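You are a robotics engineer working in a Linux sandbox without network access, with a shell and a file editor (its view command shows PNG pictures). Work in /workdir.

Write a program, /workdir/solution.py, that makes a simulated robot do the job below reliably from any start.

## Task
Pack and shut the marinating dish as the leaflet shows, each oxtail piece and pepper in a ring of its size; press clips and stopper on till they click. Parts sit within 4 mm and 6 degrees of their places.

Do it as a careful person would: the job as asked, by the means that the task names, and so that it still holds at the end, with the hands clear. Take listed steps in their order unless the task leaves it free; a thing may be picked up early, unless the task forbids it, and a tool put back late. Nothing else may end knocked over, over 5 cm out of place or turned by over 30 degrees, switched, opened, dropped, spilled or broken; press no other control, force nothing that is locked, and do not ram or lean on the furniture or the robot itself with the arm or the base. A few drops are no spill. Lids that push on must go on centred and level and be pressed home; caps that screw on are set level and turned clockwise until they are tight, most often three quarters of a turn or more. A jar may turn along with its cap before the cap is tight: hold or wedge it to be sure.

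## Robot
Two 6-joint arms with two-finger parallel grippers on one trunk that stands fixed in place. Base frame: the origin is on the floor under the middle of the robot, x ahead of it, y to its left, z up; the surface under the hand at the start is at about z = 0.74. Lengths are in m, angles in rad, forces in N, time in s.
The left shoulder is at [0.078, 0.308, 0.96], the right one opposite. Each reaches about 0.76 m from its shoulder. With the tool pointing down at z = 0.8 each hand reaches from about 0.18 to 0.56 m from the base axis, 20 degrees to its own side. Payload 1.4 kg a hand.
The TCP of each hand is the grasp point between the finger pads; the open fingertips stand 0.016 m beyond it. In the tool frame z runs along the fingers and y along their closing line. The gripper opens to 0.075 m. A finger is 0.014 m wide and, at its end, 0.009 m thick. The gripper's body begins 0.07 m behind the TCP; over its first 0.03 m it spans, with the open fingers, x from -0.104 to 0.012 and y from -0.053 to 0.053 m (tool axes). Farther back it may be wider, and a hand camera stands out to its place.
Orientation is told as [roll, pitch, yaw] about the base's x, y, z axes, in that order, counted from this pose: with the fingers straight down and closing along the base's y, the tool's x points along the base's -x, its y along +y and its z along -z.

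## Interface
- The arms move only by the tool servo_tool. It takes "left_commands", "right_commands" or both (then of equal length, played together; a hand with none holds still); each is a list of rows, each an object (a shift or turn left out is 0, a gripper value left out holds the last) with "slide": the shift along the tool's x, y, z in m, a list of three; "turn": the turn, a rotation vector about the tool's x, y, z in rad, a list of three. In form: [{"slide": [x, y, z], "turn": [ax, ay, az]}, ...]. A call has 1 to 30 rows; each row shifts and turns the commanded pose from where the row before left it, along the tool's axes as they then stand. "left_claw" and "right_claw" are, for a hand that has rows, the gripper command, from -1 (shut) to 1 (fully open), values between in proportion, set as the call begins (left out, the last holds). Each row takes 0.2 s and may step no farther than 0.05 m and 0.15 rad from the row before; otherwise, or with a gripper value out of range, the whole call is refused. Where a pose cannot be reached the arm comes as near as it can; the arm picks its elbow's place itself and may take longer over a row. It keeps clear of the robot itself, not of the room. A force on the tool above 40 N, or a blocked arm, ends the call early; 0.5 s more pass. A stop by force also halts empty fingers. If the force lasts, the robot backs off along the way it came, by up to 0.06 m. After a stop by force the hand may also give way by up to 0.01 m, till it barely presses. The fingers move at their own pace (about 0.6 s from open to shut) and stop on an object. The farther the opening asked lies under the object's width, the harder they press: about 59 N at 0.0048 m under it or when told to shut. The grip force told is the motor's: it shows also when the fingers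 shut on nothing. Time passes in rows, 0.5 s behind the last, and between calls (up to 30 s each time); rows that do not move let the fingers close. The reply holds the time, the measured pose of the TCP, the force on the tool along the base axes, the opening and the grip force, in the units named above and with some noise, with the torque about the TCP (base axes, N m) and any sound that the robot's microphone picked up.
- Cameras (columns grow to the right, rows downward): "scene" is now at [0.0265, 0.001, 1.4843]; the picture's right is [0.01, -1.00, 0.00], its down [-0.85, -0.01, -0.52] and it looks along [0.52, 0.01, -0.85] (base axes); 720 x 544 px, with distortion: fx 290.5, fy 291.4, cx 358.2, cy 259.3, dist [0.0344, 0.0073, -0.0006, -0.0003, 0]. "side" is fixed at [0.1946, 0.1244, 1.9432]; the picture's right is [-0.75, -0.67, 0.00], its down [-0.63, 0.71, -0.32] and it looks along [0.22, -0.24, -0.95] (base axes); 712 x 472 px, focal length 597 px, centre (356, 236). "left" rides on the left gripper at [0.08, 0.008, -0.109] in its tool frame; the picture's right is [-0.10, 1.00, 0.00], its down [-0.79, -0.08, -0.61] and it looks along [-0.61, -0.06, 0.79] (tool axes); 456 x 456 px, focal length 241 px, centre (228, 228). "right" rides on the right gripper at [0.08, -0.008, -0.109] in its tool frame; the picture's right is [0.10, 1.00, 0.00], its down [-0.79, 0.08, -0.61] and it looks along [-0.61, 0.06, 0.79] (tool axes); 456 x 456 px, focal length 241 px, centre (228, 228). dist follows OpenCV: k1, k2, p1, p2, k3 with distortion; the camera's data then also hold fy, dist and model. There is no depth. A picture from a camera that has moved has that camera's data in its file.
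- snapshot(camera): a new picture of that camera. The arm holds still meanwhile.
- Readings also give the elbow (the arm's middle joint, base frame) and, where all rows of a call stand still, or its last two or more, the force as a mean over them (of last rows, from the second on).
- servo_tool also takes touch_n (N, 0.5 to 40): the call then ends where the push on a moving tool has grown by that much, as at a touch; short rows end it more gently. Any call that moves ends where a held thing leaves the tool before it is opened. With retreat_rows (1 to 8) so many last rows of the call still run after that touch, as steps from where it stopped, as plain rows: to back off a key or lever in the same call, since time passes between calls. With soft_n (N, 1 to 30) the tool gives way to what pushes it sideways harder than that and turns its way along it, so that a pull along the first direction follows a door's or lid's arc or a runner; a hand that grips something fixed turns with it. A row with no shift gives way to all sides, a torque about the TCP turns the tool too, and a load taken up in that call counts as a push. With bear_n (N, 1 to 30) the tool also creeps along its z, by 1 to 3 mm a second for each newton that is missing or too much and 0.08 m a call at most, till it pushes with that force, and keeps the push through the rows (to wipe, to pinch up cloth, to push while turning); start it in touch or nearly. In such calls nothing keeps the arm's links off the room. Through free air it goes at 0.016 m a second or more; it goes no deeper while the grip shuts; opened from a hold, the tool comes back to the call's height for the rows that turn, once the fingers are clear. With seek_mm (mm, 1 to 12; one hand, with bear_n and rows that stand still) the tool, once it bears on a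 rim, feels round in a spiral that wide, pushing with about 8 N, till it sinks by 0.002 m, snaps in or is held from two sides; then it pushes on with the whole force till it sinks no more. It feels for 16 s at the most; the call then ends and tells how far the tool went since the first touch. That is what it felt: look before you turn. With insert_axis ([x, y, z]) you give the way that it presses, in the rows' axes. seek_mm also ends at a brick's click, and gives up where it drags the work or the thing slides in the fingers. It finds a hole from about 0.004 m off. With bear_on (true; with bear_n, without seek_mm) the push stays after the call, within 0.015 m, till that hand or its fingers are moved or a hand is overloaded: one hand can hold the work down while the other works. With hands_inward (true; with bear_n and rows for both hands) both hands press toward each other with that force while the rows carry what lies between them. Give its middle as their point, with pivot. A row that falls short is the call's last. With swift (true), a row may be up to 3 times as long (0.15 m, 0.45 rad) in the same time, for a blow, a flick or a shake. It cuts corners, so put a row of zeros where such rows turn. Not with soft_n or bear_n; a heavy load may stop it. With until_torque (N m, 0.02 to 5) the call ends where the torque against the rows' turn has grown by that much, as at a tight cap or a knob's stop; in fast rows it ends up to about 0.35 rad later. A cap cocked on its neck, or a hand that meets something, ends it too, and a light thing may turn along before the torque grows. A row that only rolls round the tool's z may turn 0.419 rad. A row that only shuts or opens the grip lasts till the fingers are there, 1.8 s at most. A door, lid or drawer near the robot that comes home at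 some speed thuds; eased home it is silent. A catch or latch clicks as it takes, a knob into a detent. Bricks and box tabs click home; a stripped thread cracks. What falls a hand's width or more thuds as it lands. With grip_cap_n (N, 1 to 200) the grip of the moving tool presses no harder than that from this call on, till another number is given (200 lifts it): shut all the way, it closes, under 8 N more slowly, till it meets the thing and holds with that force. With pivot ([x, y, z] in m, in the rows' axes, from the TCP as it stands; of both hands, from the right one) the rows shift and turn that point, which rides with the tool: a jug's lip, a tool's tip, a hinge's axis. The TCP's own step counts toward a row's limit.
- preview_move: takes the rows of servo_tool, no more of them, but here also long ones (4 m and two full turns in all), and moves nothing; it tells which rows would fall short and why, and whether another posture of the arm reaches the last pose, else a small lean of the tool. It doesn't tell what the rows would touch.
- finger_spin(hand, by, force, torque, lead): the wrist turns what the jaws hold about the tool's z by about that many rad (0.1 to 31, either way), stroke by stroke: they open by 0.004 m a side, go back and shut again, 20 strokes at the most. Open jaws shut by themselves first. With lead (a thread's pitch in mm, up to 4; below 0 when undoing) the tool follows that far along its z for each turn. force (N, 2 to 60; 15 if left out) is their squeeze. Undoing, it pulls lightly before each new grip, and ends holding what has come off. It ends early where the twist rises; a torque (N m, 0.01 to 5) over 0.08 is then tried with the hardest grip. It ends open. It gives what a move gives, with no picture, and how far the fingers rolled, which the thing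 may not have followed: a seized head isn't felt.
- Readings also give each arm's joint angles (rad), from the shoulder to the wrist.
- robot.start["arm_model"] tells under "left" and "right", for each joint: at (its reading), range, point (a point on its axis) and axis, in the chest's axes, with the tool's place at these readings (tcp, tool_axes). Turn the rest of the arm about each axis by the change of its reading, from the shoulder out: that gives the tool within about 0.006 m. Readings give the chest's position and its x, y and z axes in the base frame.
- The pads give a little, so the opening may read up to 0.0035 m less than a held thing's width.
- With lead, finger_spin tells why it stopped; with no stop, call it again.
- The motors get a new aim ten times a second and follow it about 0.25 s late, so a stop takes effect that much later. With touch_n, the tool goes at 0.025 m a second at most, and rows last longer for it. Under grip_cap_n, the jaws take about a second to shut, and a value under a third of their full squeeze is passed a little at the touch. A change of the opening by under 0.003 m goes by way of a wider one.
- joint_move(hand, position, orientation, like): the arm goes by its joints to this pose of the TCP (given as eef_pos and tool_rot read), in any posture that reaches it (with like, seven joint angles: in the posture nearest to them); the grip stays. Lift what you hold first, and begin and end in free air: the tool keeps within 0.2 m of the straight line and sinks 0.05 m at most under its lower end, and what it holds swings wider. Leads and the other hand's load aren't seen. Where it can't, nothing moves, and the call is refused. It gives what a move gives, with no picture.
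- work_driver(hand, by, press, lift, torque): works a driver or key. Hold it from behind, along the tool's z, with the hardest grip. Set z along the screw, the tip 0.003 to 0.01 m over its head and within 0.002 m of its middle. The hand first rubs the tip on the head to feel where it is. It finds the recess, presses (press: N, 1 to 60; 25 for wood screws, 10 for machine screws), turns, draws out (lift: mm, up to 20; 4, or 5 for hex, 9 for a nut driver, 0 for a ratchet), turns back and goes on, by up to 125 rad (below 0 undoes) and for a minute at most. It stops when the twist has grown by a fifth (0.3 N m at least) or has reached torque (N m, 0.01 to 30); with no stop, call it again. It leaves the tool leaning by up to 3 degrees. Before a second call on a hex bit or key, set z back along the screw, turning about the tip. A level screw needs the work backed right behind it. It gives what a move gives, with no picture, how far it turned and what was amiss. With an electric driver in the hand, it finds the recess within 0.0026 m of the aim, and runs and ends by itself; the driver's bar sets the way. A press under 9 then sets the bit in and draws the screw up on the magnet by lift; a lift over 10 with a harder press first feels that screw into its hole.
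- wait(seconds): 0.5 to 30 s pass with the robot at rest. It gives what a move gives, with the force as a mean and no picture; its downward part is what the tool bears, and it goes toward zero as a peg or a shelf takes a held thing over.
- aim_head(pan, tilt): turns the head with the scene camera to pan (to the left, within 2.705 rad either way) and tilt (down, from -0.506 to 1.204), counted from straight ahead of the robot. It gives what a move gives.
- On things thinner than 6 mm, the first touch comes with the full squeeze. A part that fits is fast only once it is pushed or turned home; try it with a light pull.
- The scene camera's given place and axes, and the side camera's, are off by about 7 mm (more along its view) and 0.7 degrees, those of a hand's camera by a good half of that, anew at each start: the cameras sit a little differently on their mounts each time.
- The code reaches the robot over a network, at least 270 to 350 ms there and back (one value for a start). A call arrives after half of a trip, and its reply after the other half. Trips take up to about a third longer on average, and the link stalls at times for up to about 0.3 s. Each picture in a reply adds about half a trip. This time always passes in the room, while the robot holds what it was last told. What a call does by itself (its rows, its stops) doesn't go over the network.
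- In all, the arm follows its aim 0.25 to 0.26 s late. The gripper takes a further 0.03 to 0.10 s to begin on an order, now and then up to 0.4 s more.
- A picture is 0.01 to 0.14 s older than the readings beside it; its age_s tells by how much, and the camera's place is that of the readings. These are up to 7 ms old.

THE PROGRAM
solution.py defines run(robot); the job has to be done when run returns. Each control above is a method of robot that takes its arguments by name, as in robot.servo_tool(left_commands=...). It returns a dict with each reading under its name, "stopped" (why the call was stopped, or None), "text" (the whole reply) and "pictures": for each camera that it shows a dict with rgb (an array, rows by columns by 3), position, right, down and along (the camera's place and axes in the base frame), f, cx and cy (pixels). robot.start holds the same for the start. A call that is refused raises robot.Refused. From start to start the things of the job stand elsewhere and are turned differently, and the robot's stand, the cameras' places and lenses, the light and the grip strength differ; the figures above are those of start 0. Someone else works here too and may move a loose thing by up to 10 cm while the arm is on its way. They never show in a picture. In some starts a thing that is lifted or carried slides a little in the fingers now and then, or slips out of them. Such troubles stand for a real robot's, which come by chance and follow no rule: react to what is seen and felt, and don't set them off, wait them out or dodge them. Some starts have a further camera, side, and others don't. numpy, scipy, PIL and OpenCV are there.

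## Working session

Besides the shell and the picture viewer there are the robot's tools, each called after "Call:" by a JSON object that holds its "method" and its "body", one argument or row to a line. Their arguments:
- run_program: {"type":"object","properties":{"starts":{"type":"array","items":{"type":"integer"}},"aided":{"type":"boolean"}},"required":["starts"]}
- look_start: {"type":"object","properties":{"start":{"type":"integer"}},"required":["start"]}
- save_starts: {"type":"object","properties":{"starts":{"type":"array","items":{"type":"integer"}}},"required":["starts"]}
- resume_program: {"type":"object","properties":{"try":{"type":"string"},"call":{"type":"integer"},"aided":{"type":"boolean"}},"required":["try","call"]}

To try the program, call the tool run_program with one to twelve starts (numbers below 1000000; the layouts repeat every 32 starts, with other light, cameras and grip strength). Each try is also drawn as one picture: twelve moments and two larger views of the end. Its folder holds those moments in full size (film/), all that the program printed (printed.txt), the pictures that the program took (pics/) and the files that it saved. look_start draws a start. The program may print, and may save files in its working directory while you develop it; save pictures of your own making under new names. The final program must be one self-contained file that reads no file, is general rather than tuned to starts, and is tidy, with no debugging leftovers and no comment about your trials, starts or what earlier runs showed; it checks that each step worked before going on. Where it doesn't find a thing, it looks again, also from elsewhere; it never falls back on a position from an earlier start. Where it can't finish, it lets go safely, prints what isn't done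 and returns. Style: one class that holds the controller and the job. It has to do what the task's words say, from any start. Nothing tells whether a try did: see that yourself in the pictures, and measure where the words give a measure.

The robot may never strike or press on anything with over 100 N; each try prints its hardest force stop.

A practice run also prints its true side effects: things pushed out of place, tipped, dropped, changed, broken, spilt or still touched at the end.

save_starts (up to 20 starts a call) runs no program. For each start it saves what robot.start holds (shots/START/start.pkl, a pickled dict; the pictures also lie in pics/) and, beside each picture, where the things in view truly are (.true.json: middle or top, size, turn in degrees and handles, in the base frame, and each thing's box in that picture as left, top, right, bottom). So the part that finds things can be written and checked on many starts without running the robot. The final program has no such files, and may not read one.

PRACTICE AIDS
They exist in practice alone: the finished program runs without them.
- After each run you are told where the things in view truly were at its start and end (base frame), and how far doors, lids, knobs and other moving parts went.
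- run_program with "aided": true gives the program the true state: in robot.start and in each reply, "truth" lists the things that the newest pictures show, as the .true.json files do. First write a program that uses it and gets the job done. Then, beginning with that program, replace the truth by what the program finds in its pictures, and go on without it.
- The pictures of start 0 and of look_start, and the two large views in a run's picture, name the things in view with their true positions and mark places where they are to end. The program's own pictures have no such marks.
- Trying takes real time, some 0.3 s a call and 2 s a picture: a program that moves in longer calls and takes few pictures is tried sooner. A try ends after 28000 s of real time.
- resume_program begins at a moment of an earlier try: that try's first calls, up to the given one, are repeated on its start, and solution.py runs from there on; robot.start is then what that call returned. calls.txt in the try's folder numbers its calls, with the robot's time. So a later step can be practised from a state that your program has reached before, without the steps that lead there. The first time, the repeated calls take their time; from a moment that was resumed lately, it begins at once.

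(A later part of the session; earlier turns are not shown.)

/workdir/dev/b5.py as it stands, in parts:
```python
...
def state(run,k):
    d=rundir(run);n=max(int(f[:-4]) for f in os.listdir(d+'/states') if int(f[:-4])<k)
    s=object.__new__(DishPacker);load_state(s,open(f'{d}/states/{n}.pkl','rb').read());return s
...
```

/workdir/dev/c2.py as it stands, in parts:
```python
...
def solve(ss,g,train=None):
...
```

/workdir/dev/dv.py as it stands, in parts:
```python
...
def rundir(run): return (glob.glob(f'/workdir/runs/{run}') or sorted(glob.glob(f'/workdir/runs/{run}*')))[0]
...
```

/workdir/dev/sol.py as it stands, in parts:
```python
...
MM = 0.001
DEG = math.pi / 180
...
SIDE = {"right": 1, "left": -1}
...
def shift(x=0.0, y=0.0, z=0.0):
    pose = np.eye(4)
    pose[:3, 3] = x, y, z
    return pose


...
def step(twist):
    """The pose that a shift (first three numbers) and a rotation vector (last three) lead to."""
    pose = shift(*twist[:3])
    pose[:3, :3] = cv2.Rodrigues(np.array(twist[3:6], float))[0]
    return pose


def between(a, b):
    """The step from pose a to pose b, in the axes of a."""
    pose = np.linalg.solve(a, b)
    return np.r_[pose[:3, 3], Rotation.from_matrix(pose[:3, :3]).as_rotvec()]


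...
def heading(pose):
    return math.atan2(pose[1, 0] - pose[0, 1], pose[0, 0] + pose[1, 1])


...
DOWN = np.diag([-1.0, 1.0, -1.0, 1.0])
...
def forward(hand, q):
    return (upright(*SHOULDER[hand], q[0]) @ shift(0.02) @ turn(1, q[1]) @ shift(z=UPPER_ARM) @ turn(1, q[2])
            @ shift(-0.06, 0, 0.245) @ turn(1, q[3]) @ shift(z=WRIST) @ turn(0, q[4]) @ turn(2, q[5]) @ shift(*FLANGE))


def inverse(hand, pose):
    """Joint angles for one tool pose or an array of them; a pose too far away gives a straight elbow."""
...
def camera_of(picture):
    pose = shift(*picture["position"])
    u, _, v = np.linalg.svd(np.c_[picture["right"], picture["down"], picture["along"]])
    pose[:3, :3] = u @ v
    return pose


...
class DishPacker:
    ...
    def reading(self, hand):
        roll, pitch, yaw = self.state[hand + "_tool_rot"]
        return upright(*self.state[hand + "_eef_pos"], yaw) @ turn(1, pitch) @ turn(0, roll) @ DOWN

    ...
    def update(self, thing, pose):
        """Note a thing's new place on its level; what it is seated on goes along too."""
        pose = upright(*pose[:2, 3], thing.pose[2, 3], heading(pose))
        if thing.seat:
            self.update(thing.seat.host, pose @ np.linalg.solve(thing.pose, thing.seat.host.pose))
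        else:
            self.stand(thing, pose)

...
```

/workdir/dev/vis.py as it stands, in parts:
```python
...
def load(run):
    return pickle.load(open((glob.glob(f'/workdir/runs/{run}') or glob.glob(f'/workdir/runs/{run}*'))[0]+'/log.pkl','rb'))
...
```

```bash
cd /workdir/dev; cat > g2.py <<'EOF'
from b5 import *
np.set_printoptions(precision=1)
for run in sys.argv[1:]:
    L=pickle.load(open(rundir(run)+'/log.pkl','rb'));s=state(run,10);s.state={}
    rows=[]
    for k,(n,kw,r) in enumerate(L):
        s.state.update(r)
        if n=='snapshot' and kw['camera'] in SIDE:
            h=kw['camera'];cam=camera_of(r['pictures'][h])@np.linalg.inv(s.arms[h].mount);rd=s.reading(h)
            dq=(inverse(h,cam)-inverse(h,rd))*1000
            rows.append((k,h,(cam-rd)[:3,3]/MM,dq,L[k-1][0],len(L[k-1][1].get(h+'_commands',[]))))
    for h in SIDE:
        D=np.array([r[2] for r in rows if r[1]==h]);Q=np.array([r[3] for r in rows if r[1]==h])
        if len(D): print(run,h,len(D),'mean',D.mean(0),'sd',D.std(0),'dq mean',Q.mean(0),'sd',Q.std(0),'pct',np.percentile(np.linalg.norm(D,axis=1),[10,50,90,99]))
    for r in rows[60:80]: print(*r)
EOF
python g2.py 030_start73; python g2.py 030_start64 | head -2;  python g2.py 029_start7 | head -2
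```

```text
030_start73 right 70 mean [ 0.8 -0.8  0. ] sd [0.6 0.8 0.3] dq mean [-3.1 -1.2  2.  -2.8 -0.7 -1.7] sd [1.8 5.5 9.3 5.5 1.5 2.1] pct [0.5 1.5 2.  2.7]
030_start73 left 66 mean [-0.1  0.6 -0. ] sd [0.5 0.4 0.2] dq mean [ 0.3 -0.5  1.3  0.4 -1.4  0.8] sd [0.9 1.6 3.1 1.7 1.1 1.1] pct [0.3 0.8 1.4 1.6]
300 right [ 1.7 -1.3  0.2] [ -4.2 -10.3  19.7 -13.7  -1.1  -3.5] servo_tool 3
303 right [ 1.2 -1.4  0.3] [-5.7 -1.9  1.9 -3.7 -1.4 -4. ] servo_tool 17
306 right [ 1.5 -1.3  0.2] [-6.  -0.6 -0.1 -2.4 -2.1 -5.3] servo_tool 9
316 right [ 1.5 -1.4  0. ] [-6.1 -0.5  1.  -4.2 -1.5 -5.3] servo_tool 11
318 right [ 1.3 -1.1  0.1] [-5.5 -1.8  2.6 -6.2 -2.5 -3. ] servo_tool 11
322 right [ 1.5 -1.4 -0.1] [-5.2 -4.   6.8 -9.8  0.8 -4. ] servo_tool 7
336 right [ 0.4 -0.8 -0.2] [-2.6 -2.9  5.1 -5.1 -0.5 -4.2] servo_tool 7
338 right [ 1.4 -1.2  0.4] [-4.9 -4.7  5.4 -5.3 -0.3 -4.9] servo_tool 7
340 right [ 0.9 -1.8  0.3] [-5.2 -5.9  7.8 -7.3 -0.2 -4.5] servo_tool 7
344 left [-0.5  0.9  0.4] [ 2.8  0.1 -1.   3.6 -0.3  2.1] servo_tool 22
349 left [ 0.3  0.3 -0.1] [-0.1  0.5 -0.2 -0.9 -1.8  1. ] servo_tool 3
352 left [-0.1  1.4  0.2] [ 0.6 -1.3  2.4  2.  -3.7  0.9] servo_tool 24
355 left [-0.   1.3  0.1] [ 0.8 -0.7  1.4  2.7 -3.4  1.1] servo_tool 9
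361 left [-0.3  1.3  0. ] [ 0.5 -2.2  4.7 -0.6 -2.6 -0.2] servo_tool 11
365 left [-0.5  1.3 -0.4] [-0.3 -1.5  5.7 -1.6 -4.   0.8] servo_tool 11
369 left [-0.6  1.2 -0.1] [-0.5 -2.2  5.1  0.1 -2.6 -1.2] servo_tool 6
383 left [-0.2  1.2 -0.3] [ 0.4 -1.   3.7  0.5 -1.9 -0.7] servo_tool 6
387 right [ 0.1 -0.  -0.2] [-1.  -0.6  1.6 -1.9 -1.3  0.8] servo_tool 24
389 right [ 1.3  0.3 -0.1] [-1.5  6.6 -9.3  4.4 -3.6 -0.2] servo_tool 14
392 left [-0.4  0.1 -0.1] [-0.3  0.6  0.1  1.1 -1.8 -1.3] servo_tool 28
030_start64 right 104 mean [-0.7  0.2  0. ] sd [0.7 0.6 0.4] dq mean [ 1.4 -0.9  1.1  1.1  0.8  1. ] sd [2.  1.9 3.3 3.  1.4 2.2] pct [0.3 1.2 1.9 2.3]
030_start64 left 21 mean [-0.3 -0.2 -0.4] sd [1.  0.6 1.1] dq mean [ 0.2 -0.4  2.2 -1.   1.7 -0.5] sd [1.4 2.3 6.  2.6 0.9 1.3] pct [0.4 0.9 2.3 5.3]
029_start7 right 103 mean [ 0.7  0.4 -0.2] sd [1.  0.9 0.7] dq mean [ 0.4  2.5 -3.5  0.9  0.   0.1] sd [3.6 3.3 7.  3.4 1.8 3.5] pct [0.5 1.5 2.2 4.7]
029_start7 left 20 mean [-0.7  0.3  0.1] sd [0.4 0.3 0.3] dq mean [-0.  -3.6  6.1 -1.9  0.1 -0.6] sd [1.  2.6 4.9 4.  1.4 1.6] pct [0.6 0.8 1.3 1.6]
```

```bash
cd /workdir/dev; cat > g2.py <<'EOF'
from b5 import *
np.set_printoptions(precision=2)
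for run in sys.argv[1:]:
    L=pickle.load(open(rundir(run)+'/log.pkl','rb'));s=state(run,10);s.state={}
    rows=[]
    for k,(n,kw,r) in enumerate(L):
        s.state.update(r)
        if n=='snapshot' and kw['camera'] in SIDE:
            h=kw['camera'];cam=camera_of(r['pictures'][h])@np.linalg.inv(s.arms[h].mount);rd=s.reading(h)
            d=between(rd,cam);rows.append((k,h,np.r_[d[:3]/MM,d[3:]*1000],(cam-rd)[:3,3]/MM,np.linalg.solve(rd,camera_of(r['pictures'][h]))))
    for h in SIDE:
        D=np.array([r[2] for r in rows if r[1]==h]);W=np.array([r[3] for r in rows if r[1]==h]);M=np.array([r[4] for r in rows if r[1]==h])
        if len(D): print(run,h,len(D),'tool median',np.median(D,0),'mad',1.48*np.median(abs(D-np.median(D,0)),0),'world mad',1.48*np.median(abs(W-np.median(W,0)),0),'\n   mount0',s.arms[h].mount[:3,3]/MM,'med',np.median(M[:,:3,3],0)/MM,np.median(M[:,:3,2],0)*100)
print(L[0][2]['right_eef_pos'],L[0][2]['right_tool_rot'],{k:v for k,v in L[0][2]['pictures']['right'].items() if k!='rgb'})
EOF
python g2.py 030_start73 030_start64 029_start7 029_start0 028_start19
```

```text
030_start73 right 70 tool median [ 1.24  0.13  0.08  2.21 -0.    1.57] mad [0.97 0.68 0.33 2.   1.23 0.78] world mad [0.56 0.52 0.26] 
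   mount0 [  79.35   -8.63 -109.9 ] med [  80.71   -8.22 -109.88] [-60.99   5.98  79.02]
030_start73 left 66 tool median [ 0.18 -0.43  0.01  0.78  1.54  0.75] mad [0.5  0.67 0.2  1.46 2.12 0.9 ] world mad [0.38 0.52 0.25] 
   mount0 [  80.22    8.27 -108.57] med [  80.3     7.94 -108.63] [-60.84  -5.87  79.15]
030_start64 right 104 tool median [-0.46  0.6  -0.01 -1.49  0.61 -0.38] mad [0.69 1.01 0.28 1.93 1.94 0.81] world mad [0.8  0.56 0.36] 
   mount0 [  80.95   -7.93 -110.06] med [  80.31   -7.43 -110.12] [-60.84   5.78  79.15]
030_start64 left 21 tool median [ 0.42  0.31 -0.06  0.96 -0.07 -0.73] mad [0.31 0.49 0.18 1.57 1.13 1.11] world mad [0.61 0.39 0.5 ] 
   mount0 [  79.59    7.4  -108.55] med [  80.08    7.77 -108.53] [-60.94  -6.19  79.05]
029_start7 right 103 tool median [ 0.55 -0.07  0.17  0.98 -1.19 -0.34] mad [0.99 0.99 0.37 1.17 1.23 0.69] world mad [0.65 1.05 0.39] 
   mount0 [  78.75   -7.28 -110.27] med [  79.47   -7.33 -110.01] [-60.89   6.    79.1 ]
029_start7 left 20 tool median [ 0.26  0.27 -0.43  1.02 -0.81 -0.78] mad [0.23 0.33 0.18 1.58 0.9  0.7 ] world mad [0.22 0.24 0.19] 
   mount0 [  80.5     8.   -108.42] med [  80.8     8.25 -108.79] [-60.85  -5.94  79.14]
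029_start0 right 5 tool median [-1.03  0.54 -0.46 -0.62 -1.14 -0.91] mad [0.09 0.1  0.16 0.62 0.72 0.75] world mad [0.2  0.02 0.11] 
   mount0 [  80.25   -8.93 -110.17] med [  79.34   -8.54 -110.53] [-61.08   5.89  78.96]
029_start0 left 9 tool median [ 0.58  0.01  0.15 -0.38 -0.12 -0.97] mad [0.4  0.41 0.29 0.74 1.24 0.97] world mad [0.45 0.36 0.23] 
   mount0 [  79.53    8.09 -108.75] med [  80.12    8.04 -108.6 ] [-60.92  -6.08  79.06]
028_start19 right 35 tool median [-1.02 -0.24  0.26  0.07  1.37 -0.41] mad [0.63 0.49 0.21 1.   1.61 0.54] world mad [0.23 0.87 0.23] 
   mount0 [  80.77   -7.1  -110.12] med [  79.66   -7.4  -109.95] [-60.94   5.87  79.07]
028_start19 left 15 tool median [-0.39  0.29 -0.14 -0.64  1.   -0.19] mad [0.26 0.54 0.17 0.79 0.75 0.83] world mad [0.47 0.2  0.22] 
   mount0 [  80.43    7.56 -108.51] med [  79.99    7.77 -108.78] [-60.94  -5.97  79.05]
[0.3438, -0.1948, 0.969] [0.01, -0.003, 0.0] {'position': array([ 0.26, -0.2 ,  1.08]), 'right': array([-0.1 ,  1.  ,  0.01]), 'down': array([0.78, 0.07, 0.62]), 'along': array([ 0.61,  0.07, -0.79]), 'f': 241.1, 'cx': 228.0, 'cy': 228.0, 'age_s': 0.047}
```

```bash
cd /workdir/dev; cat > g3.py <<'EOF'
from b5 import *
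np.set_printoptions(precision=1,formatter={'float':lambda x:'%5.1f'%x})
run,h=sys.argv[1:3]
L=pickle.load(open(rundir(run)+'/log.pkl','rb'));s=state(run,10);s.state={};n=0
for k,(nm,kw,r) in enumerate(L):
    s.state.update(r)
    if nm=='snapshot' and kw['camera']==h:
        cam=camera_of(r['pictures'][h])@np.linalg.inv(s.arms[h].mount);rd=s.reading(h)
        J=np.array(s.state[h+'_joint angles']);q=J[[0,1,3,4,5,6]]
        n+=1
        if n%int(sys.argv[3])==0: print(k,int(s.state['time_s']),(cam-rd)[:3,3]/MM,Rotation.from_matrix(cam[:3,:3]@rd[:3,:3].T).as_rotvec()*1000,'| J',(forward(h,q)-rd)[:3,3]/MM,'| pos',rd[:3,3]*100,'%4d'%(heading(rd@DOWN)/DEG))
EOF
python g3.py 030_start64 right 2
```

```text
53 149 [ -1.1   0.2  -0.4] [ -3.3   3.3  -0.6] | J [ -6.0 -70.7 231.2] | pos [ 38.3 -12.9  97.6]  107
58 161 [ -0.2  -1.0   0.6] [ -3.4  -2.3   0.4] | J [  6.8 -190.5 151.0] | pos [ 39.7 -17.2  98.9]  -72
62 171 [ -0.6   1.1   0.2] [ -2.9   0.9   0.9] | J [-44.1 -193.5 129.2] | pos [ 41.6 -16.9  91.0]   54
73 200 [ -1.2   0.7  -0.3] [ -2.3   3.8   0.1] | J [ 37.9 -118.5 207.7] | pos [ 44.9 -19.6  86.3]   87
103 278 [  0.1   0.2   0.1] [ -0.0  -1.4  -0.8] | J [-38.7 -206.0 106.9] | pos [ 41.9 -27.9 101.4]   -1
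112 298 [ -0.6   1.0   0.2] [ -1.4   1.8   0.3] | J [ 16.7 -174.3 161.8] | pos [ 45.2 -16.3  85.1]   57
122 323 [ -1.1   1.7   0.2] [ -1.1   1.9   1.8] | J [ 18.6 -174.5 161.8] | pos [ 45.2 -16.1  78.2]   58
128 336 [ -1.8  -0.2  -0.6] [ -4.6   4.4   0.1] | J [ 53.8 -56.8 228.7] | pos [ 43.1 -10.1  85.6]  105
132 349 [ -2.3   0.2  -0.2] [ -5.8   2.5   1.3] | J [ 49.2 -79.9 224.5] | pos [ 33.4 -14.3  84.3]  143
142 371 [ -1.7   0.3  -0.5] [ -2.3   3.5  -0.1] | J [ 33.2 -87.8 223.3] | pos [ 45.1 -23.2  80.1]   87
155 407 [ -1.6   0.5  -0.5] [ -1.7   2.7  -0.0] | J [ 33.8 -87.8 223.2] | pos [ 45.2 -23.0  78.4]   87
161 420 [ -0.1   0.8   0.3] [  0.9   0.7   1.0] | J [-36.5 -206.3 106.7] | pos [ 41.6 -27.5 101.3]    0
168 437 [ -0.5  -0.5  -0.3] [  0.0   0.8  -0.8] | J [109.0 -155.4 151.8] | pos [ 44.5   2.6  77.9]  -43
174 450 [  0.1   0.1  -0.0] [  1.1   0.1   0.2] | J [ 13.4 -172.4 160.7] | pos [ 49.7 -19.2  80.5]   -1
186 481 [ -0.5   2.1   0.6] [  1.6   0.3   5.3] | J [ 13.1 -172.1 160.6] | pos [ 49.7 -19.1  78.6]   -2
192 496 [ -0.3  -0.1   0.3] [ -2.2  -0.7  -1.0] | J [-14.3 -172.5 161.3] | pos [ 36.8 -20.1 101.5]   -4
226 596 [ -2.0   0.1   0.0] [ -5.4   1.5   0.1] | J [ 98.6 -111.0 192.3] | pos [ 32.1  -9.8  77.8]  146
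232 610 [ -0.1   0.1   0.3] [  0.2  -0.3   0.1] | J [ 17.1 -173.7 158.8] | pos [ 40.9 -20.0  80.7]   -2
243 640 [ -0.2  -0.1  -0.0] [  0.7  -0.8   0.8] | J [ 19.3 -173.8 158.5] | pos [ 41.1 -19.4  79.3]   -1
249 654 [ -0.2  -0.1   0.1] [  0.5  -1.0   0.5] | J [ 11.7 -173.8 159.0] | pos [ 41.7 -19.7 102.2]   -3
256 672 [ -1.8  -0.2  -0.5] [ -5.4   3.3  -1.1] | J [ 70.4 -56.7 225.7] | pos [ 37.4   2.8  78.3]  133
262 685 [ -0.5   0.6  -0.2] [  0.5   0.4   0.0] | J [ 38.5 -134.9 189.6] | pos [ 41.7 -27.3  80.6]   28
272 710 [ -0.8   0.5  -0.6] [ -0.7   2.5  -1.4] | J [ 61.3 -89.5 212.3] | pos [ 43.5 -21.6  85.5]   61
301 799 [ -1.0   0.5  -0.1] [  0.3   2.6   1.0] | J [111.7 -118.3 170.2] | pos [ 38.6   3.5  82.8]   49
310 818 [ -1.6   0.5  -0.4] [ -2.1   2.5  -0.6] | J [ 52.8 -115.9 204.9] | pos [ 48.9 -11.9  85.3]   87
320 843 [ -1.5   0.8  -0.4] [ -1.7   2.8   0.3] | J [ 53.8 -114.6 205.0] | pos [ 49.0 -12.0  79.2]   88
326 858 [  0.0   0.2   0.0] [ -0.8  -0.6   1.3] | J [-35.4 -207.1 105.7] | pos [ 41.7 -27.3 101.2]    0
359 952 [ -2.0   0.1  -0.1] [ -3.9   0.6   0.2] | J [ 68.4 -57.2 226.0] | pos [ 38.2   3.4  78.2]  136
365 965 [ -1.9   0.0  -0.3] [ -4.2   2.9  -1.5] | J [  5.8 -94.0 223.8] | pos [ 49.2 -27.2  80.8]  118
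378 998 [ -1.7   0.3  -0.1] [ -2.7   3.2   0.0] | J [ 18.4 -68.6 232.9] | pos [ 46.9 -21.7  85.7]  106
408 1088 [ -1.9  -0.1  -0.2] [ -5.0   2.5  -0.2] | J [ 62.7 -66.4 225.3] | pos [ 41.2   3.5  83.2]  141
416 1109 [ -0.4  -0.4  -0.0] [  0.9  -2.2  -0.1] | J [ 78.6 -197.0 112.9] | pos [ 41.5 -11.9  85.3]  -31
427 1137 [ -0.4  -1.4  -0.2] [  0.8   3.2  -2.0] | J [ 79.6 -196.6 113.9] | pos [ 41.5 -11.6  78.8]  -31
432 1148 [ -0.2  -0.5  -0.2] [  0.2  -1.4   0.2] | J [ 78.2 -196.1 114.5] | pos [ 42.0 -11.9  78.8]  -31
449 1189 [ -0.3  -0.6  -0.4] [ -2.9  -0.5  -6.5] | J [ 35.7 -226.2  79.9] | pos [ 44.0 -17.1  85.1]  -64
453 1203 [ -1.3   1.2  -0.3] [ -1.9   3.3  -0.2] | J [ 23.6 -172.2 169.3] | pos [ 45.4 -19.6  86.5]   88
470 1249 [ -1.4   0.8   0.2] [ -2.6   2.0   0.5] | J [ 22.0 -173.1 169.4] | pos [ 45.1 -20.4  86.5]   88
489 1299 [ -2.0  -0.2  -0.4] [ -3.5   3.8  -0.5] | J [ 34.1 -62.5 232.1] | pos [ 46.5 -14.4  85.5]  115
510 1354 [ -0.1   0.2   0.1] [  1.3  -0.3   0.8] | J [-37.9 -206.2 106.3] | pos [ 41.9 -27.6 101.2]    0
514 1364 [ -1.2   0.7  -0.3] [ -2.4   4.8  -0.7] | J [-47.4 -110.2 211.5] | pos [ 50.0 -50.1  82.5]   72
532 1404 [  0.0   0.1   0.5] [  0.3  -0.6  -0.4] | J [ 11.3 -173.3 159.6] | pos [ 41.8 -19.7 102.2]   -3
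540 1437 [ -0.3   1.0  -0.7] [  0.2   3.3   0.5] | J [-30.6 -160.3 169.6] | pos [ 57.0 -30.5  81.7]   12
559 1486 [ -0.4  -1.0   0.3] [ -2.5  -2.9  -0.3] | J [-93.1 -181.4 130.1] | pos [ 37.3 -41.2  81.2]  -91
569 1505 [ -0.8  -1.0   0.3] [ -3.0  -1.8   0.5] | J [-54.0 -200.9 125.3] | pos [ 42.1 -34.4  83.9]  -91
579 1528 [  0.2   0.3   1.0] [ -2.4  -1.3   1.5] | J [-92.0 -175.3 128.2] | pos [ 33.8 -23.1  83.3]   -2
600 1583 [ -0.3   0.5  -0.1] [  1.4   1.8   0.9] | J [-62.2 -115.1 201.7] | pos [ 35.8 -47.3  81.6]   28
610 1604 [ -1.4   0.6  -0.0] [ -1.6   3.7  -0.1] | J [ 77.2 -107.7 200.3] | pos [ 41.1  -5.5  83.7]   88
627 1648 [  0.1  -0.2   0.7] [ -1.8  -0.1   1.6] | J [-57.7 -145.8 180.1] | pos [ 63.4  -5.5  83.5]  -22
635 1671 [ -0.9   1.2   0.5] [ -1.2   0.8   2.1] | J [ 22.9 -231.7  55.6] | pos [ 64.1  -6.8  82.9]   74
654 1725 [ -0.8   1.1   0.6] [ -2.6   1.1   1.3] | J [ -6.3 -220.1  86.9] | pos [ 66.1   1.8  82.4]   64
665 1755 [ -0.3   0.6   0.9] [ -0.8  -0.7   1.2] | J [-37.2 -208.6 102.5] | pos [ 65.9   2.8  85.0]   46
673 1779 [  0.2   0.1   1.3] [ -2.3  -1.7   1.2] | J [-84.6 -176.3 132.8] | pos [ 65.3   2.9  82.7]   -2
```

```bash
cd /workdir/dev; cat > g3.py <<'EOF'
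from b5 import *
np.set_printoptions(precision=1,formatter={'float':lambda x:'%7.2f'%x})
for run in sys.argv[1:]:
  L=pickle.load(open(rundir(run)+'/log.pkl','rb'));s=object.__new__(DishPacker)
  for h in SIDE:
    s.state={};P=[]
    for k,(nm,kw,r) in enumerate(L):
        s.state.update(r)
        if nm=='snapshot' and kw['camera']==h or k==0: P.append((s.reading(h),camera_of(r['pictures'][h])))
    if len(P)<15: continue
    M0=shift(.08,-.008*SIDE[h],-.109);a=np.array([-.61,.06*SIDE[h],.79]);rt=np.array([.1*SIDE[h],1,0]);M0[:3,:3]=camera_of(dict(position=[0,0,0],right=rt,down=np.cross(a,rt),along=a))[:3,:3]
    def res(x):
        o=[]
        for rd,cam in P:
            T=rd.copy();T[:3,3]+=x[:3]*MM;T[:3,:3]=step(np.r_[0,0,0,x[3:6]*MM])[:3,:3]@T[:3,:3]
            o.append(between(T@M0@step(x[6:]*MM),cam)/MM*(1,1,1,.3,.3,.3))
        return np.concatenate(o+[x*.05])
    r=least_squares(res,np.zeros(12),loss='soft_l1',f_scale=.3);M=M0@step(r.x[6:]*MM);E=r.fun[:-12].reshape(-1,6)
    print(run,h,len(P),'W',r.x[:6],'M',M[:3,3]/MM,Rotation.from_matrix(M[:3,:3]).as_euler('ZYX',degrees=True),'res',np.percentile(np.linalg.norm(E[:,:3],axis=1),[50,90,97]),'first',E[0,:3])
EOF
python g3.py 030_start64 030_start73 029_start7 028_start19 028_start24 028_start25 024_start20 024_start9
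```

```text
030_start64 right 105 W [  -1.05   -0.27    0.63   -2.22    0.22   -2.06] M [  80.09   -7.97 -109.27] [  84.41    0.00  -37.74] res [   0.33    0.67    0.94] first [  -0.12    0.21    0.00]
030_start64 left 22 W [   0.13   -0.54   -0.57   -1.54    0.51   -2.29] M [  80.17    7.67 -109.12] [  95.58    0.01  -37.76] res [   0.38    0.91    3.34] first [  -0.03    0.28    0.26]
030_start73 right 71 W [   0.89   -0.56    0.59    1.93   -0.69    0.36] M [  80.06   -7.78 -109.45] [  84.39   -0.01  -37.75] res [   0.29    0.55    0.76] first [  -0.03   -0.12   -0.01]
030_start73 left 67 W [   0.13    0.73   -0.78    2.02   -0.79    0.29] M [  80.07    7.90 -109.37] [  95.57   -0.00  -37.74] res [   0.28    0.53    0.70] first [  -0.13   -0.13   -0.12]
029_start7 right 104 W [   0.97    0.71    0.92    0.60    0.84    0.17] M [  80.06   -7.85 -109.21] [  84.40    0.00  -37.74] res [   0.31    0.53    1.61] first [  -0.09    0.25    0.06]
029_start7 left 21 W [  -0.59    0.35   -1.00    0.75    1.12   -0.55] M [  80.08    7.76 -109.32] [  95.55    0.02  -37.73] res [   0.32    0.49    0.70] first [  -0.06    0.05    0.00]
028_start19 right 36 W [  -0.36    0.87    0.61   -0.67   -1.19   -0.92] M [  80.10   -7.97 -109.41] [  84.40    0.00  -37.74] res [   0.27    0.36    0.48] first [  -0.14   -0.02   -0.27]
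028_start19 left 16 W [  -0.14   -0.40   -0.55   -0.34   -1.19   -0.14] M [  80.07    7.89 -109.28] [  95.62   -0.01  -37.75] res [   0.24    0.50    0.69] first [   0.01   -0.14    0.03]
028_start24 right 71 W [  -0.50    1.13    0.52    0.51    1.00    0.06] M [  80.12   -7.87 -109.49] [  84.41    0.00  -37.74] res [   0.31    0.65    0.97] first [  -0.30    0.14   -0.01]
028_start24 left 70 W [  -0.44   -0.35   -0.80    0.58    0.77   -0.17] M [  80.08    7.87 -109.35] [  95.59   -0.01  -37.73] res [   0.28    0.56    1.44] first [  -0.10   -0.13   -0.04]
028_start25 right 106 W [  -1.07   -0.10    0.58   -0.86    0.81    0.12] M [  80.09   -7.83 -109.23] [  84.39   -0.00  -37.75] res [   0.31    0.56    0.97] first [   0.36   -0.38    0.09]
028_start25 left 21 W [   0.06   -0.42   -0.57   -0.78    0.75    0.30] M [  80.14    7.90 -109.29] [  95.59    0.01  -37.74] res [   0.24    0.54    0.81] first [  -0.07    0.06    0.42]
024_start20 right 72 W [   0.43   -1.21    0.65    0.26    0.22   -1.26] M [  80.07   -8.00 -109.52] [  84.41    0.01  -37.74] res [   0.27    0.52    0.99] first [  -0.11   -0.39    0.08]
024_start20 left 42 W [   0.37    0.41   -0.61    0.16    0.45   -0.69] M [  80.11    7.79 -109.05] [  95.62    0.02  -37.75] res [   0.28    0.49    0.92] first [  -0.18    0.11   -0.17]
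024_start9 right 43 W [   1.08    0.55    0.70   -0.34    1.41    0.69] M [  80.11   -7.87 -109.40] [  84.40    0.01  -37.75] res [   0.28    0.58    1.30] first [   0.19   -0.03    0.07]
024_start9 left 59 W [  -0.63    0.29   -0.92   -0.30    1.19   -0.01] M [  80.14    7.92 -109.33] [  95.56    0.01  -37.73] res [   0.32    0.90    1.56] first [   0.33    0.19    0.12]
```

```bash
cd /workdir/runs/030_start64; awk '$1>=532' notes.txt | grep -v "locate lid\| hold\|aim:\|lead\|push" | cut -c1-175 | head -70
```

```text
532 1405s    locate dish  sup 0.81 c0.84 seen 1.00 h0 moved [-0.5 -0.8 1.3 0.1 0.1 0.0] err[13.8 1.8 1.3 0.2]
532 1405s   sits lid True [0.1 -1.3 -1.3 0.3 0.2 0.2]
532 1405s  CONFIRM lid True TRUE[-0.0 -1.0 1.0 0.0] tilt 0 EST[0.1 -1.3 0.0]
534 1412s survey 17 dish[13.8 1.8 0.0 0.2] clip[21.4 -1.4 0.0 -0.7] clip[13.8 -0.2 0.0 4.1] clip[16.5 3.6 0.0 -5.7] clip[20.7 -1.2 0.0 -8.7] stop[18.6 2.0 0.0 84.6]
534 1412s PLAN clip [596.4 -307.4 740.0] right REST [388.0 -404.0 740.0] cost 4.3 w16 face 180 tilt 16 spin 180   cpu 3.7
536 1421s    locate clip  sup 0.56 c0.46 seen 0.99 h0 moved [8.2 -3.4 0.2 0.0 0.0 0.7] err[12.6 -0.2 0.2 0.0]
536 1421s    locate dish  sup 0.63 c0.72 seen 0.44 h0 moved [-1.6 -2.8 -0.1 -0.6 -0.1 0.2] err[16.6 0.2 -0.1 0.3]
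536 1421s    locate clip NONE sup 1.00 c0.78 seen 0.50 h0 moved [-3.4 5.7 -0.0 -0.0 -0.0 8.6] err[14.2 0.3 -0.0 -0.1]
536 1421s  take False gap 32.0
538 1429s survey 17 dish[16.6 0.2 0.0 0.3] clip[12.6 -0.2 0.0 0.0] clip[13.8 -0.2 0.0 4.1] clip[16.5 3.6 0.0 -5.7] clip[20.7 -1.2 0.0 -8.7] stop[18.6 2.0 0.0 84.6]
538 1429s PLAN clip [587.6 -306.2 740.0] right REST [388.0 -404.0 740.0] cost 4.7 w16 face 180 tilt 8 spin 180   cpu 3.6
540 1437s    locate clip  sup 0.60 c0.49 seen 0.99 h0 moved [-1.0 0.5 0.2 0.0 0.0 0.1] err[13.7 -0.4 0.2 0.1]
540 1437s    locate dish  sup 0.57 c0.71 seen 0.48 h0 moved [-0.4 -0.0 0.9 -0.1 0.1 -0.1] err[16.6 -0.1 0.9 0.3]
540 1437s    locate clip NONE sup 1.00 c0.78 seen 0.26 h0 moved [-2.7 3.5 -0.0 0.0 -0.0 14.5] err[16.3 -0.7 -0.0 5.8]
541 1440s   lower [36.0] at [1.1 1.3 36.1] F[6.2 0.3 -0.6] M[0.1 0.4] lag[0.3 -2.8 -1.9]
543 1444s   lower [13.0 0.0] at [-0.7 -0.6 -1.6] F[8.0 -1.1 -0.5] M[0.1 0.6] lag[3.8 0.6 2.8]
544 1446s  take True gap 14.6
548 1456s   lower [13.0] at [-2.4 0.6 11.8] F[-0.8 -0.6 1.0] M[-0.1 0.0] lag[0.1 0.4 -1.5]
550 1462s    home 2 at [-0.8 -0.5 -0.5] F[-2.8 1.2 0.5] M[-0.6 -0.2] lag[2.4 -0.3 1.0]
555 1478s    home 1 at [-0.2 -0.2 0.8] F[0.6 0.2 1.4] M[-0.1 0.3] lag[2.3 -0.4 -0.1]
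555 1478s   touch 8 h -0.1 at [-0.2 -0.2 1.7] F[0.6 0.2 1.4] M[-0.1 0.3] lag[2.3 -0.4 -0.1]
557 1481s  CONFIRM clip False 
557 1481s PLAN clip [388.0 -404.0 740.0] right seat [436.0 -339.8 786.0] cost 1.8 w37 face 90 tilt 0 spin 0   cpu 1.1
559 1487s    locate clip  sup 0.94 c0.73 seen 0.99 h0 moved [-2.1 0.0 -0.0 0.0 0.0 -1.9] err[13.1 -1.0 -0.0 -0.2]
559 1487s    locate dish  sup 0.78 c0.88 seen 0.34 h0 moved [0.1 3.4 0.0 -0.1 -0.2 -0.1] err[13.3 -0.0 0.0 0.1]
560 1489s   lower [36.0] at [0.5 -0.4 39.2] F[0.8 -0.5 0.2] M[0.0 0.1] lag[1.3 0.3 -1.0]
562 1494s   lower [13.0 0.0] at [-0.2 0.4 0.3] F[-1.4 0.3 0.7] M[-0.1 -0.2] lag[0.8 -0.6 -1.4]
563 1496s  take True gap 35.6
568 1505s   lower [31.0 22.0] at [1.2 0.0 22.6] F[-0.5 -0.1 0.8] M[0.0 0.3] lag[0.8 0.6 -3.5]
570 1508s   lower [8.0] at [-0.4 1.3 7.9] F[0.2 0.6 0.2] M[0.3 0.4] lag[1.0 -0.8 -3.4]
572 1511s   !! snap 
572 1511s   lower [-3.0] at [-0.2 -0.2 -0.3] F[-0.4 0.1 3.4] M[0.8 0.0] lag[1.1 -1.2 -6.2]
575 1516s  CONFIRM clip True TRUE[1.0 -1.5 8.0 0.0] tilt 0 EST[-0.0 -0.0 0.0]
577 1521s survey 17 dish[12.9 0.6 0.0 0.2] clip[13.8 -0.2 0.0 4.1] clip[16.5 3.6 0.0 -5.7] clip[20.7 -1.2 0.0 -8.7] stop[18.6 2.0 0.0 84.6]
577 1521s PLAN clip [361.8 -234.2 740.0] right REST [372.0 -468.0 740.0] cost 12.6 w37 face 270 tilt 48 spin 120   cpu 2.5
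579 1529s    locate clip  sup 0.89 c0.70 seen 0.99 h0 moved [1.4 -0.1 -0.1 0.0 -0.0 -3.2] err[13.9 1.3 -0.1 0.9]
579 1529s    locate dish NONE sup 0.40 c0.40 seen 0.91 h0 moved [0.1 -0.9 -1.3 0.8 -0.1 0.1] err[13.8 0.7 -1.3 0.3]
580 1532s   lower [36.0] at [-1.2 0.2 34.0] F[0.7 -0.3 0.7] M[-0.5 0.4] lag[0.7 -0.7 -1.1]
582 1536s   lower [13.0 0.0] at [-0.1 0.7 0.7] F[-0.9 -0.7 1.2] M[0.2 0.1] lag[0.2 -1.6 -1.0]
583 1538s  take True gap 36.0
587 1548s   lower [13.0] at [0.9 -0.2 13.9] F[-0.5 -0.4 0.1] M[0.1 0.7] lag[-1.7 0.6 -2.8]
589 1554s    home 2 at [0.3 1.2 0.6] F[1.0 -2.2 -0.4] M[0.3 0.0] lag[0.2 -2.5 -0.2]
596 1576s    home 2 at [-0.2 -0.2 0.5] F[0.1 0.1 -0.2] M[-0.3 0.2] lag[-0.3 -1.1 -0.6]
596 1576s   touch 10 h -2.4 at [-0.2 -0.2 -0.9] F[0.1 0.1 -0.2] M[-0.3 0.2] lag[-0.3 -1.1 -0.6]
598 1580s  CONFIRM clip False 
598 1580s PLAN clip [372.0 -468.0 740.0] right seat [430.4 -60.0 786.0] cost 1.9 w37 face 270 tilt 0 spin 0   cpu 0.6
600 1583s    locate clip  sup 0.93 c0.76 seen 0.99 h0 moved [0.4 1.1 -0.0 -0.0 0.0 1.8] err[12.9 -0.2 -0.0 -0.2]
601 1586s   lower [36.0] at [-0.4 -0.3 36.6] F[-1.8 0.5 -0.1] M[0.0 -0.6] lag[-0.8 0.1 -1.6]
603 1590s   lower [13.0 0.0] at [-0.7 0.5 0.0] F[2.1 -1.0 -0.1] M[0.1 -0.1] lag[-1.1 -0.4 -2.7]
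604 1592s  take True gap 35.9
609 1604s   lower [31.0 22.0] at [-0.2 0.4 22.1] F[0.2 -0.2 0.8] M[0.1 0.3] lag[-1.5 -0.1 -4.8]
611 1608s   lower [8.0] at [0.9 1.4 7.8] F[-0.4 -1.2 1.8] M[-0.1 0.4] lag[-2.5 -1.7 -4.5]
613 1610s   lower [-3.0] at [1.3 0.7 5.4] F[0.4 0.9 5.5] M[0.9 0.7] lag[-3.5 -3.3 -12.9]
618 1624s   !! snap 
622 1631s  CONFIRM clip True TRUE[1.0 -1.5 6.0 -1.0] tilt 1 EST[-0.0 -0.0 0.0]
625 1639s survey 17 dish[12.0 2.6 0.0 0.2] clip[16.5 3.6 0.0 -5.7] clip[20.7 -1.2 0.0 -8.7] stop[18.6 2.0 0.0 84.6]
625 1639s PLAN clip [653.5 -61.4 740.0] right REST [388.0 -404.0 740.0] cost 13.5 w16 face 180 tilt 42 spin 225 skew -28 roll 0  cpu 2.0
627 1648s    locate clip  sup 0.91 c0.75 seen 0.99 h0 moved [-0.1 0.0 0.3 -0.0 -0.0 5.4] err[16.6 3.6 0.3 -0.3]
627 1648s    locate stopper  sup 0.97 c0.96 seen 0.98 h0 moved [1.1 0.7 -0.4 0.0 0.0 -0.0] err[17.4 1.6 -0.4 84.6]
627 1648s  take False gap 44.9
630 1657s survey 17 dish[12.0 2.6 0.0 0.2] clip[16.6 3.6 0.0 -0.3] clip[20.7 -1.2 0.0 -8.7] stop[17.4 1.6 0.0 84.6]
630 1657s PLAN clip [653.6 -61.4 740.0] right REST [372.0 -468.0 740.0] cost 16.5 w37 face 270 tilt 48 spin 120 skew -28 roll 0  cpu 2.7
633 1668s    locate clip NONE sup 0.36 c0.28 seen 0.99 h0 moved [-25.0 -22.6 0.6 0.0 0.0 -21.3] err[35.6 31.5 0.6 -21.6]
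635 1671s    locate clip  sup 0.97 c0.73 seen 0.99 h0 moved [-2.0 -1.4 -0.1 0.0 -0.1 1.6] err[18.2 5.5 -0.1 1.4]
635 1671s    locate stopper  sup 0.97 c0.94 seen 0.55 h0 moved [-1.1 -2.2 -0.8 -0.0 0.0 0.0] err[19.0 3.4 -0.8 84.6]
636 1674s   lower [36.0] at [-5.9 -2.2 23.3] F[-4.4 -0.6 0.8] M[0.0 0.0] lag[-0.6 3.5 -1.1]
638 1678s   lower [13.0 0.0] at [-6.0 -1.8 -6.3] F[-14.7 -3.8 1.6] M[-0.2 -1.0] lag[8.3 2.4 9.6]
639 1680s SETBACK the fingers have not got the clip
641 1684s   !!   right hand out of reach, approached as far as the arm can: row 4 (row 4: the arm is stretched; short by 0.017 m and 0.0 rad)
644 1692s survey 17 dish[12.0 2.6 0.0 0.2] clip[20.7 -1.2 0.0 -8.7] clip[9.4 5.7 0.0 -10.0] stop[19.0 3.4 0.0 84.6]
```

```bash
cd /workdir/dev; cp -r src src_v7; cat feas2.py; cat ed.py; cat build.py; cat p11.py pat.py nofood.py; grep -n "mount\|reading(" src/c_robot.py src/d_survey.py src/e_job.py pdev.py wrap.py feas2.py src/feas0.py | cut -c1-150
```

```text
# offline: plan the whole job on the 32 layouts, from the true places
from dv import *
def tp(t):
    P=tpose(t);return P@turn(2,math.pi/2) if kindof(t) in (CLIP,LARGE,SMALL) else P
class R:
    def __init__(s,st): s.start=st
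class V:
    def __init__(s,P): s.P=P
    def chart(s,c,h):
        if c=='white': return np.zeros(CHART.shape[:2],np.uint8)
        f=(CHART[...,0]>max(.17,s.P.one(DISH).pose[0,3]-.17))&(CHART[...,0]<s.P.one(DISH).pose[0,3]+.25)&(CHART[...,1]>-.6)&(CHART[...,1]<.45)
        f=f.astype(np.uint8)
        for t in s.P.things: cv2.fillConvexPoly(f,cv2.convexHull(np.rint((apply(t.pose,t.hull())[:,:2]-CHART[0,0,:2])/CELL).astype(np.int32)),0)
        return f
    def pixels(s,p): return p
    def on_level(s,p,h): return p
class P(DishPacker):
    def survey(s): return V(s)
for n in map(int,sys.argv[1:]):
    st=pickle.load(open(f'/workdir/shots/{n}/start.pkl','rb'));T={}
    for f in glob.glob(f'/workdir/shots/{n}/pics/*.true.json'):
        j=json.load(open(f));j=j if isinstance(j,list) else j.get('things',j)
        for t in j: T[t['name'],tuple(t['centre'])]=t
    s=P(R(st));t0=time.time();s.things=[Thing(kindof(t),tp(t)) for t in T.values() if kindof(t)]
    on=[t for t in s.all(*OXTAIL) if t.pose[2,3]>.742]
    if on: s.things.append(Thing(TRAY,upright(*np.mean([t.pose[:2,3] for t in on],0),TABLE-.012,math.pi/2)))
    D=s.one(DISH).pose
    s.leaflets=[Block(shift(D[0,3]+.25,D[1,3],TABLE)@turn(1,31*DEG)@shift(0.05,0,0.15),np.array([0.05,0.21,0.15]))]
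    print(n,end=' ')
    for kind,host,offs,depth in STEPS:
        print('|',end='')
        for it in range(10):
            filled=[t.seat.offset for t in s.all(kind) if t.seat]
            seats=[Site(s.one(host),o,depth,True) for o in offs if not any(o is f for f in filled)]
            if not seats or not s.loose(kind): break
            try: c=s.plan(s.loose(kind),seats)
            except Setback:
                print('FAIL',kind.name,[t.pose[:2,3].round(2).tolist() for t in s.loose(kind)],end=' ')
                for t,q in zip(s.loose(kind),seats): t.seat=q;t.pose=q.pose()
                break
            if c.slide is not None:
                m=mmdeg(between(s.one(DISH).pose,c.slide));print('SLIDE',c.hand[0],'%.0f'%c.cost,((c.slide-s.one(DISH).pose)[:2,3]*1e3).round(),m[5],end=' ');s.slid=s.slid@np.linalg.solve(s.one(DISH).pose,c.slide);s.update(s.one(DISH),c.slide);continue
            print(f"{c.hand[0]}{'' if c.site.final else '>'}{'*%.0f,%.0f:'%(c.grip.skew/DEG,c.grip.roll/DEG) if c.grip.plain else ''}{c.cost:.0f}/{c.tilt/DEG:.0f}",end=' ')
            c.thing.pose=c.site.pose()@turn(2,c.spin)
            if c.site.final: c.thing.seat=c.site
    print('%.0fs'%(time.time()-t0))
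def edit(p,pairs):
    p=p if p.startswith('/') else '/workdir/dev/'+({'a':'src/a_geom.py','b':'src/b_vision.py','c':'src/c_robot.py','d':'src/d_survey.py','e':'src/e_job.py'}.get(p,p))
    s=open(p).read()
    for a,b in pairs:
        assert s.count(a)==1,(p,s.count(a),a);s=s.replace(a,b)
    open(p,'w').write(s)
# build.py [final | extra.py ...] [RUN:call]
import glob,sys,base64,pickle
src=''.join(open(f).read() for f in sorted(glob.glob('/workdir/dev/src/[a-e]_*.py')))
open('/workdir/dev/sol.py','w').write(src)
A=sys.argv[1:]
if A==['final']: open('/workdir/solution.py','w').write(src)
elif A:
    out=src+'\n\n'+open('/workdir/dev/wrap.py').read()+open('/workdir/dev/pdev.py').read()
    for a in A:
        if ':' in a:
            run,k=a.split(':');d=glob.glob('/workdir/runs/'+run+'*')[0];L=pickle.load(open(d+'/log.pkl','rb'))
            st={}
            for x in L[:int(k)+1]: st.update({n:v for n,v in x[2].items() if n.startswith(('left_','right_','time_s'))})
            out+=f"\nRESUME=({k},{base64.b64encode(open(f'{d}/states/{k}.pkl','rb').read())!r},{st!r})\n"
        elif a not in('pdev.py','dev'): out+='\n'+open('/workdir/dev/'+a).read()
    open('/workdir/solution.py','w').write(out)
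def probe(s):
    h='right';s.call('joint_move',hand=h,position=list(s.state[h+'_eef_pos']),orientation=list(s.state[h+'_tool_rot']),like=list(s.state[h+'_joint angles']));s.arms[h].aim=s.reading(h)
    for i in range(7):
        if s.to_do(): s.attempt(s.advance) or s.attempt(s.let_go,s.survey)
Dev.probe=probe
PATIENCE=6
STEPS[1:4]=[]
_ins=DishPacker.inspect
Dev.inspect=lambda s,k: True if k is FOOD else _ins(s,k)
PATIENCE=5
src/c_robot.py:58:    mount: np.ndarray               # the camera in the tool's frame, as given
src/c_robot.py:112:            read = self.reading(hand)
src/c_robot.py:113:            mount = np.linalg.solve(read, camera_of(robot.start["pictures"][hand]))
src/c_robot.py:114:            self.arms[hand] = Arm(read, mount, inverse(hand, read)[0])
src/c_robot.py:133:            swing = inverse(hand, self.reading(hand))[0]
src/c_robot.py:138:    def reading(self, hand):
src/c_robot.py:154:        return self.true_tool(hand, inverse(hand, self.reading(hand)), arm.slack, arm.errors)
src/c_robot.py:204:                arm.aim = self.reading(hand)
src/c_robot.py:210:        return inverse(hand, self.arms[hand].aim) - inverse(hand, self.reading(hand))
src/c_robot.py:215:        now = inverse(hand, self.reading(hand))
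src/c_robot.py:313:        if np.linalg.norm(between(arm.aim, self.reading(hand))[:3]) > 0.016:      # the command was lost track of
src/c_robot.py:314:            arm.aim = self.reading(hand)
src/c_robot.py:351:        view.joints, view.slack = inverse(hand, camera_of(picture) @ np.linalg.inv(arm.mount)), arm.slack
src/c_robot.py:353:        view.camera = view.tool @ arm.mount @ step(arm.errors[12:18])
src/c_robot.py:365:        mount = arm.mount @ step(arm.errors[12:18])
src/c_robot.py:371:        ray = mount[:3, :3] @ (0, -0.44, 0.9)
src/c_robot.py:372:        poses[:, :3, 3] = middle - (poses[:, :3, :3] @ (mount[:3, 3] + ray * distance[:, None])[..., None])[..., 0]
src/c_robot.py:373:        cameras = poses @ mount
src/c_robot.py:406:            mount = arm.mount @ step(x[12:18])
src/c_robot.py:409:                out.append(whiten @ between(self.true_tool(hand, q, slack, x) @ mount @ seen, landmark @ step(x[19:])))
src/c_robot.py:411:                local = apply(np.linalg.inv(mount), OPEN_TIPS)
src/e_job.py:212:            if height > 0.003 and (arm.aim - self.reading(hand))[2, 3] > -0.006:        # held up by friction alone
src/e_job.py:484:            eye = self.tool(hand) @ self.arms[hand].mount
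pdev.py:48:    def st(s,h): return f"F{f1(s.state[h+'_contact_force'])} M{f1(np.array(s.state[h+'_torque'][:2])*10)} lag{f1((s.arms[h].aim[:3,3]-s.rea
```

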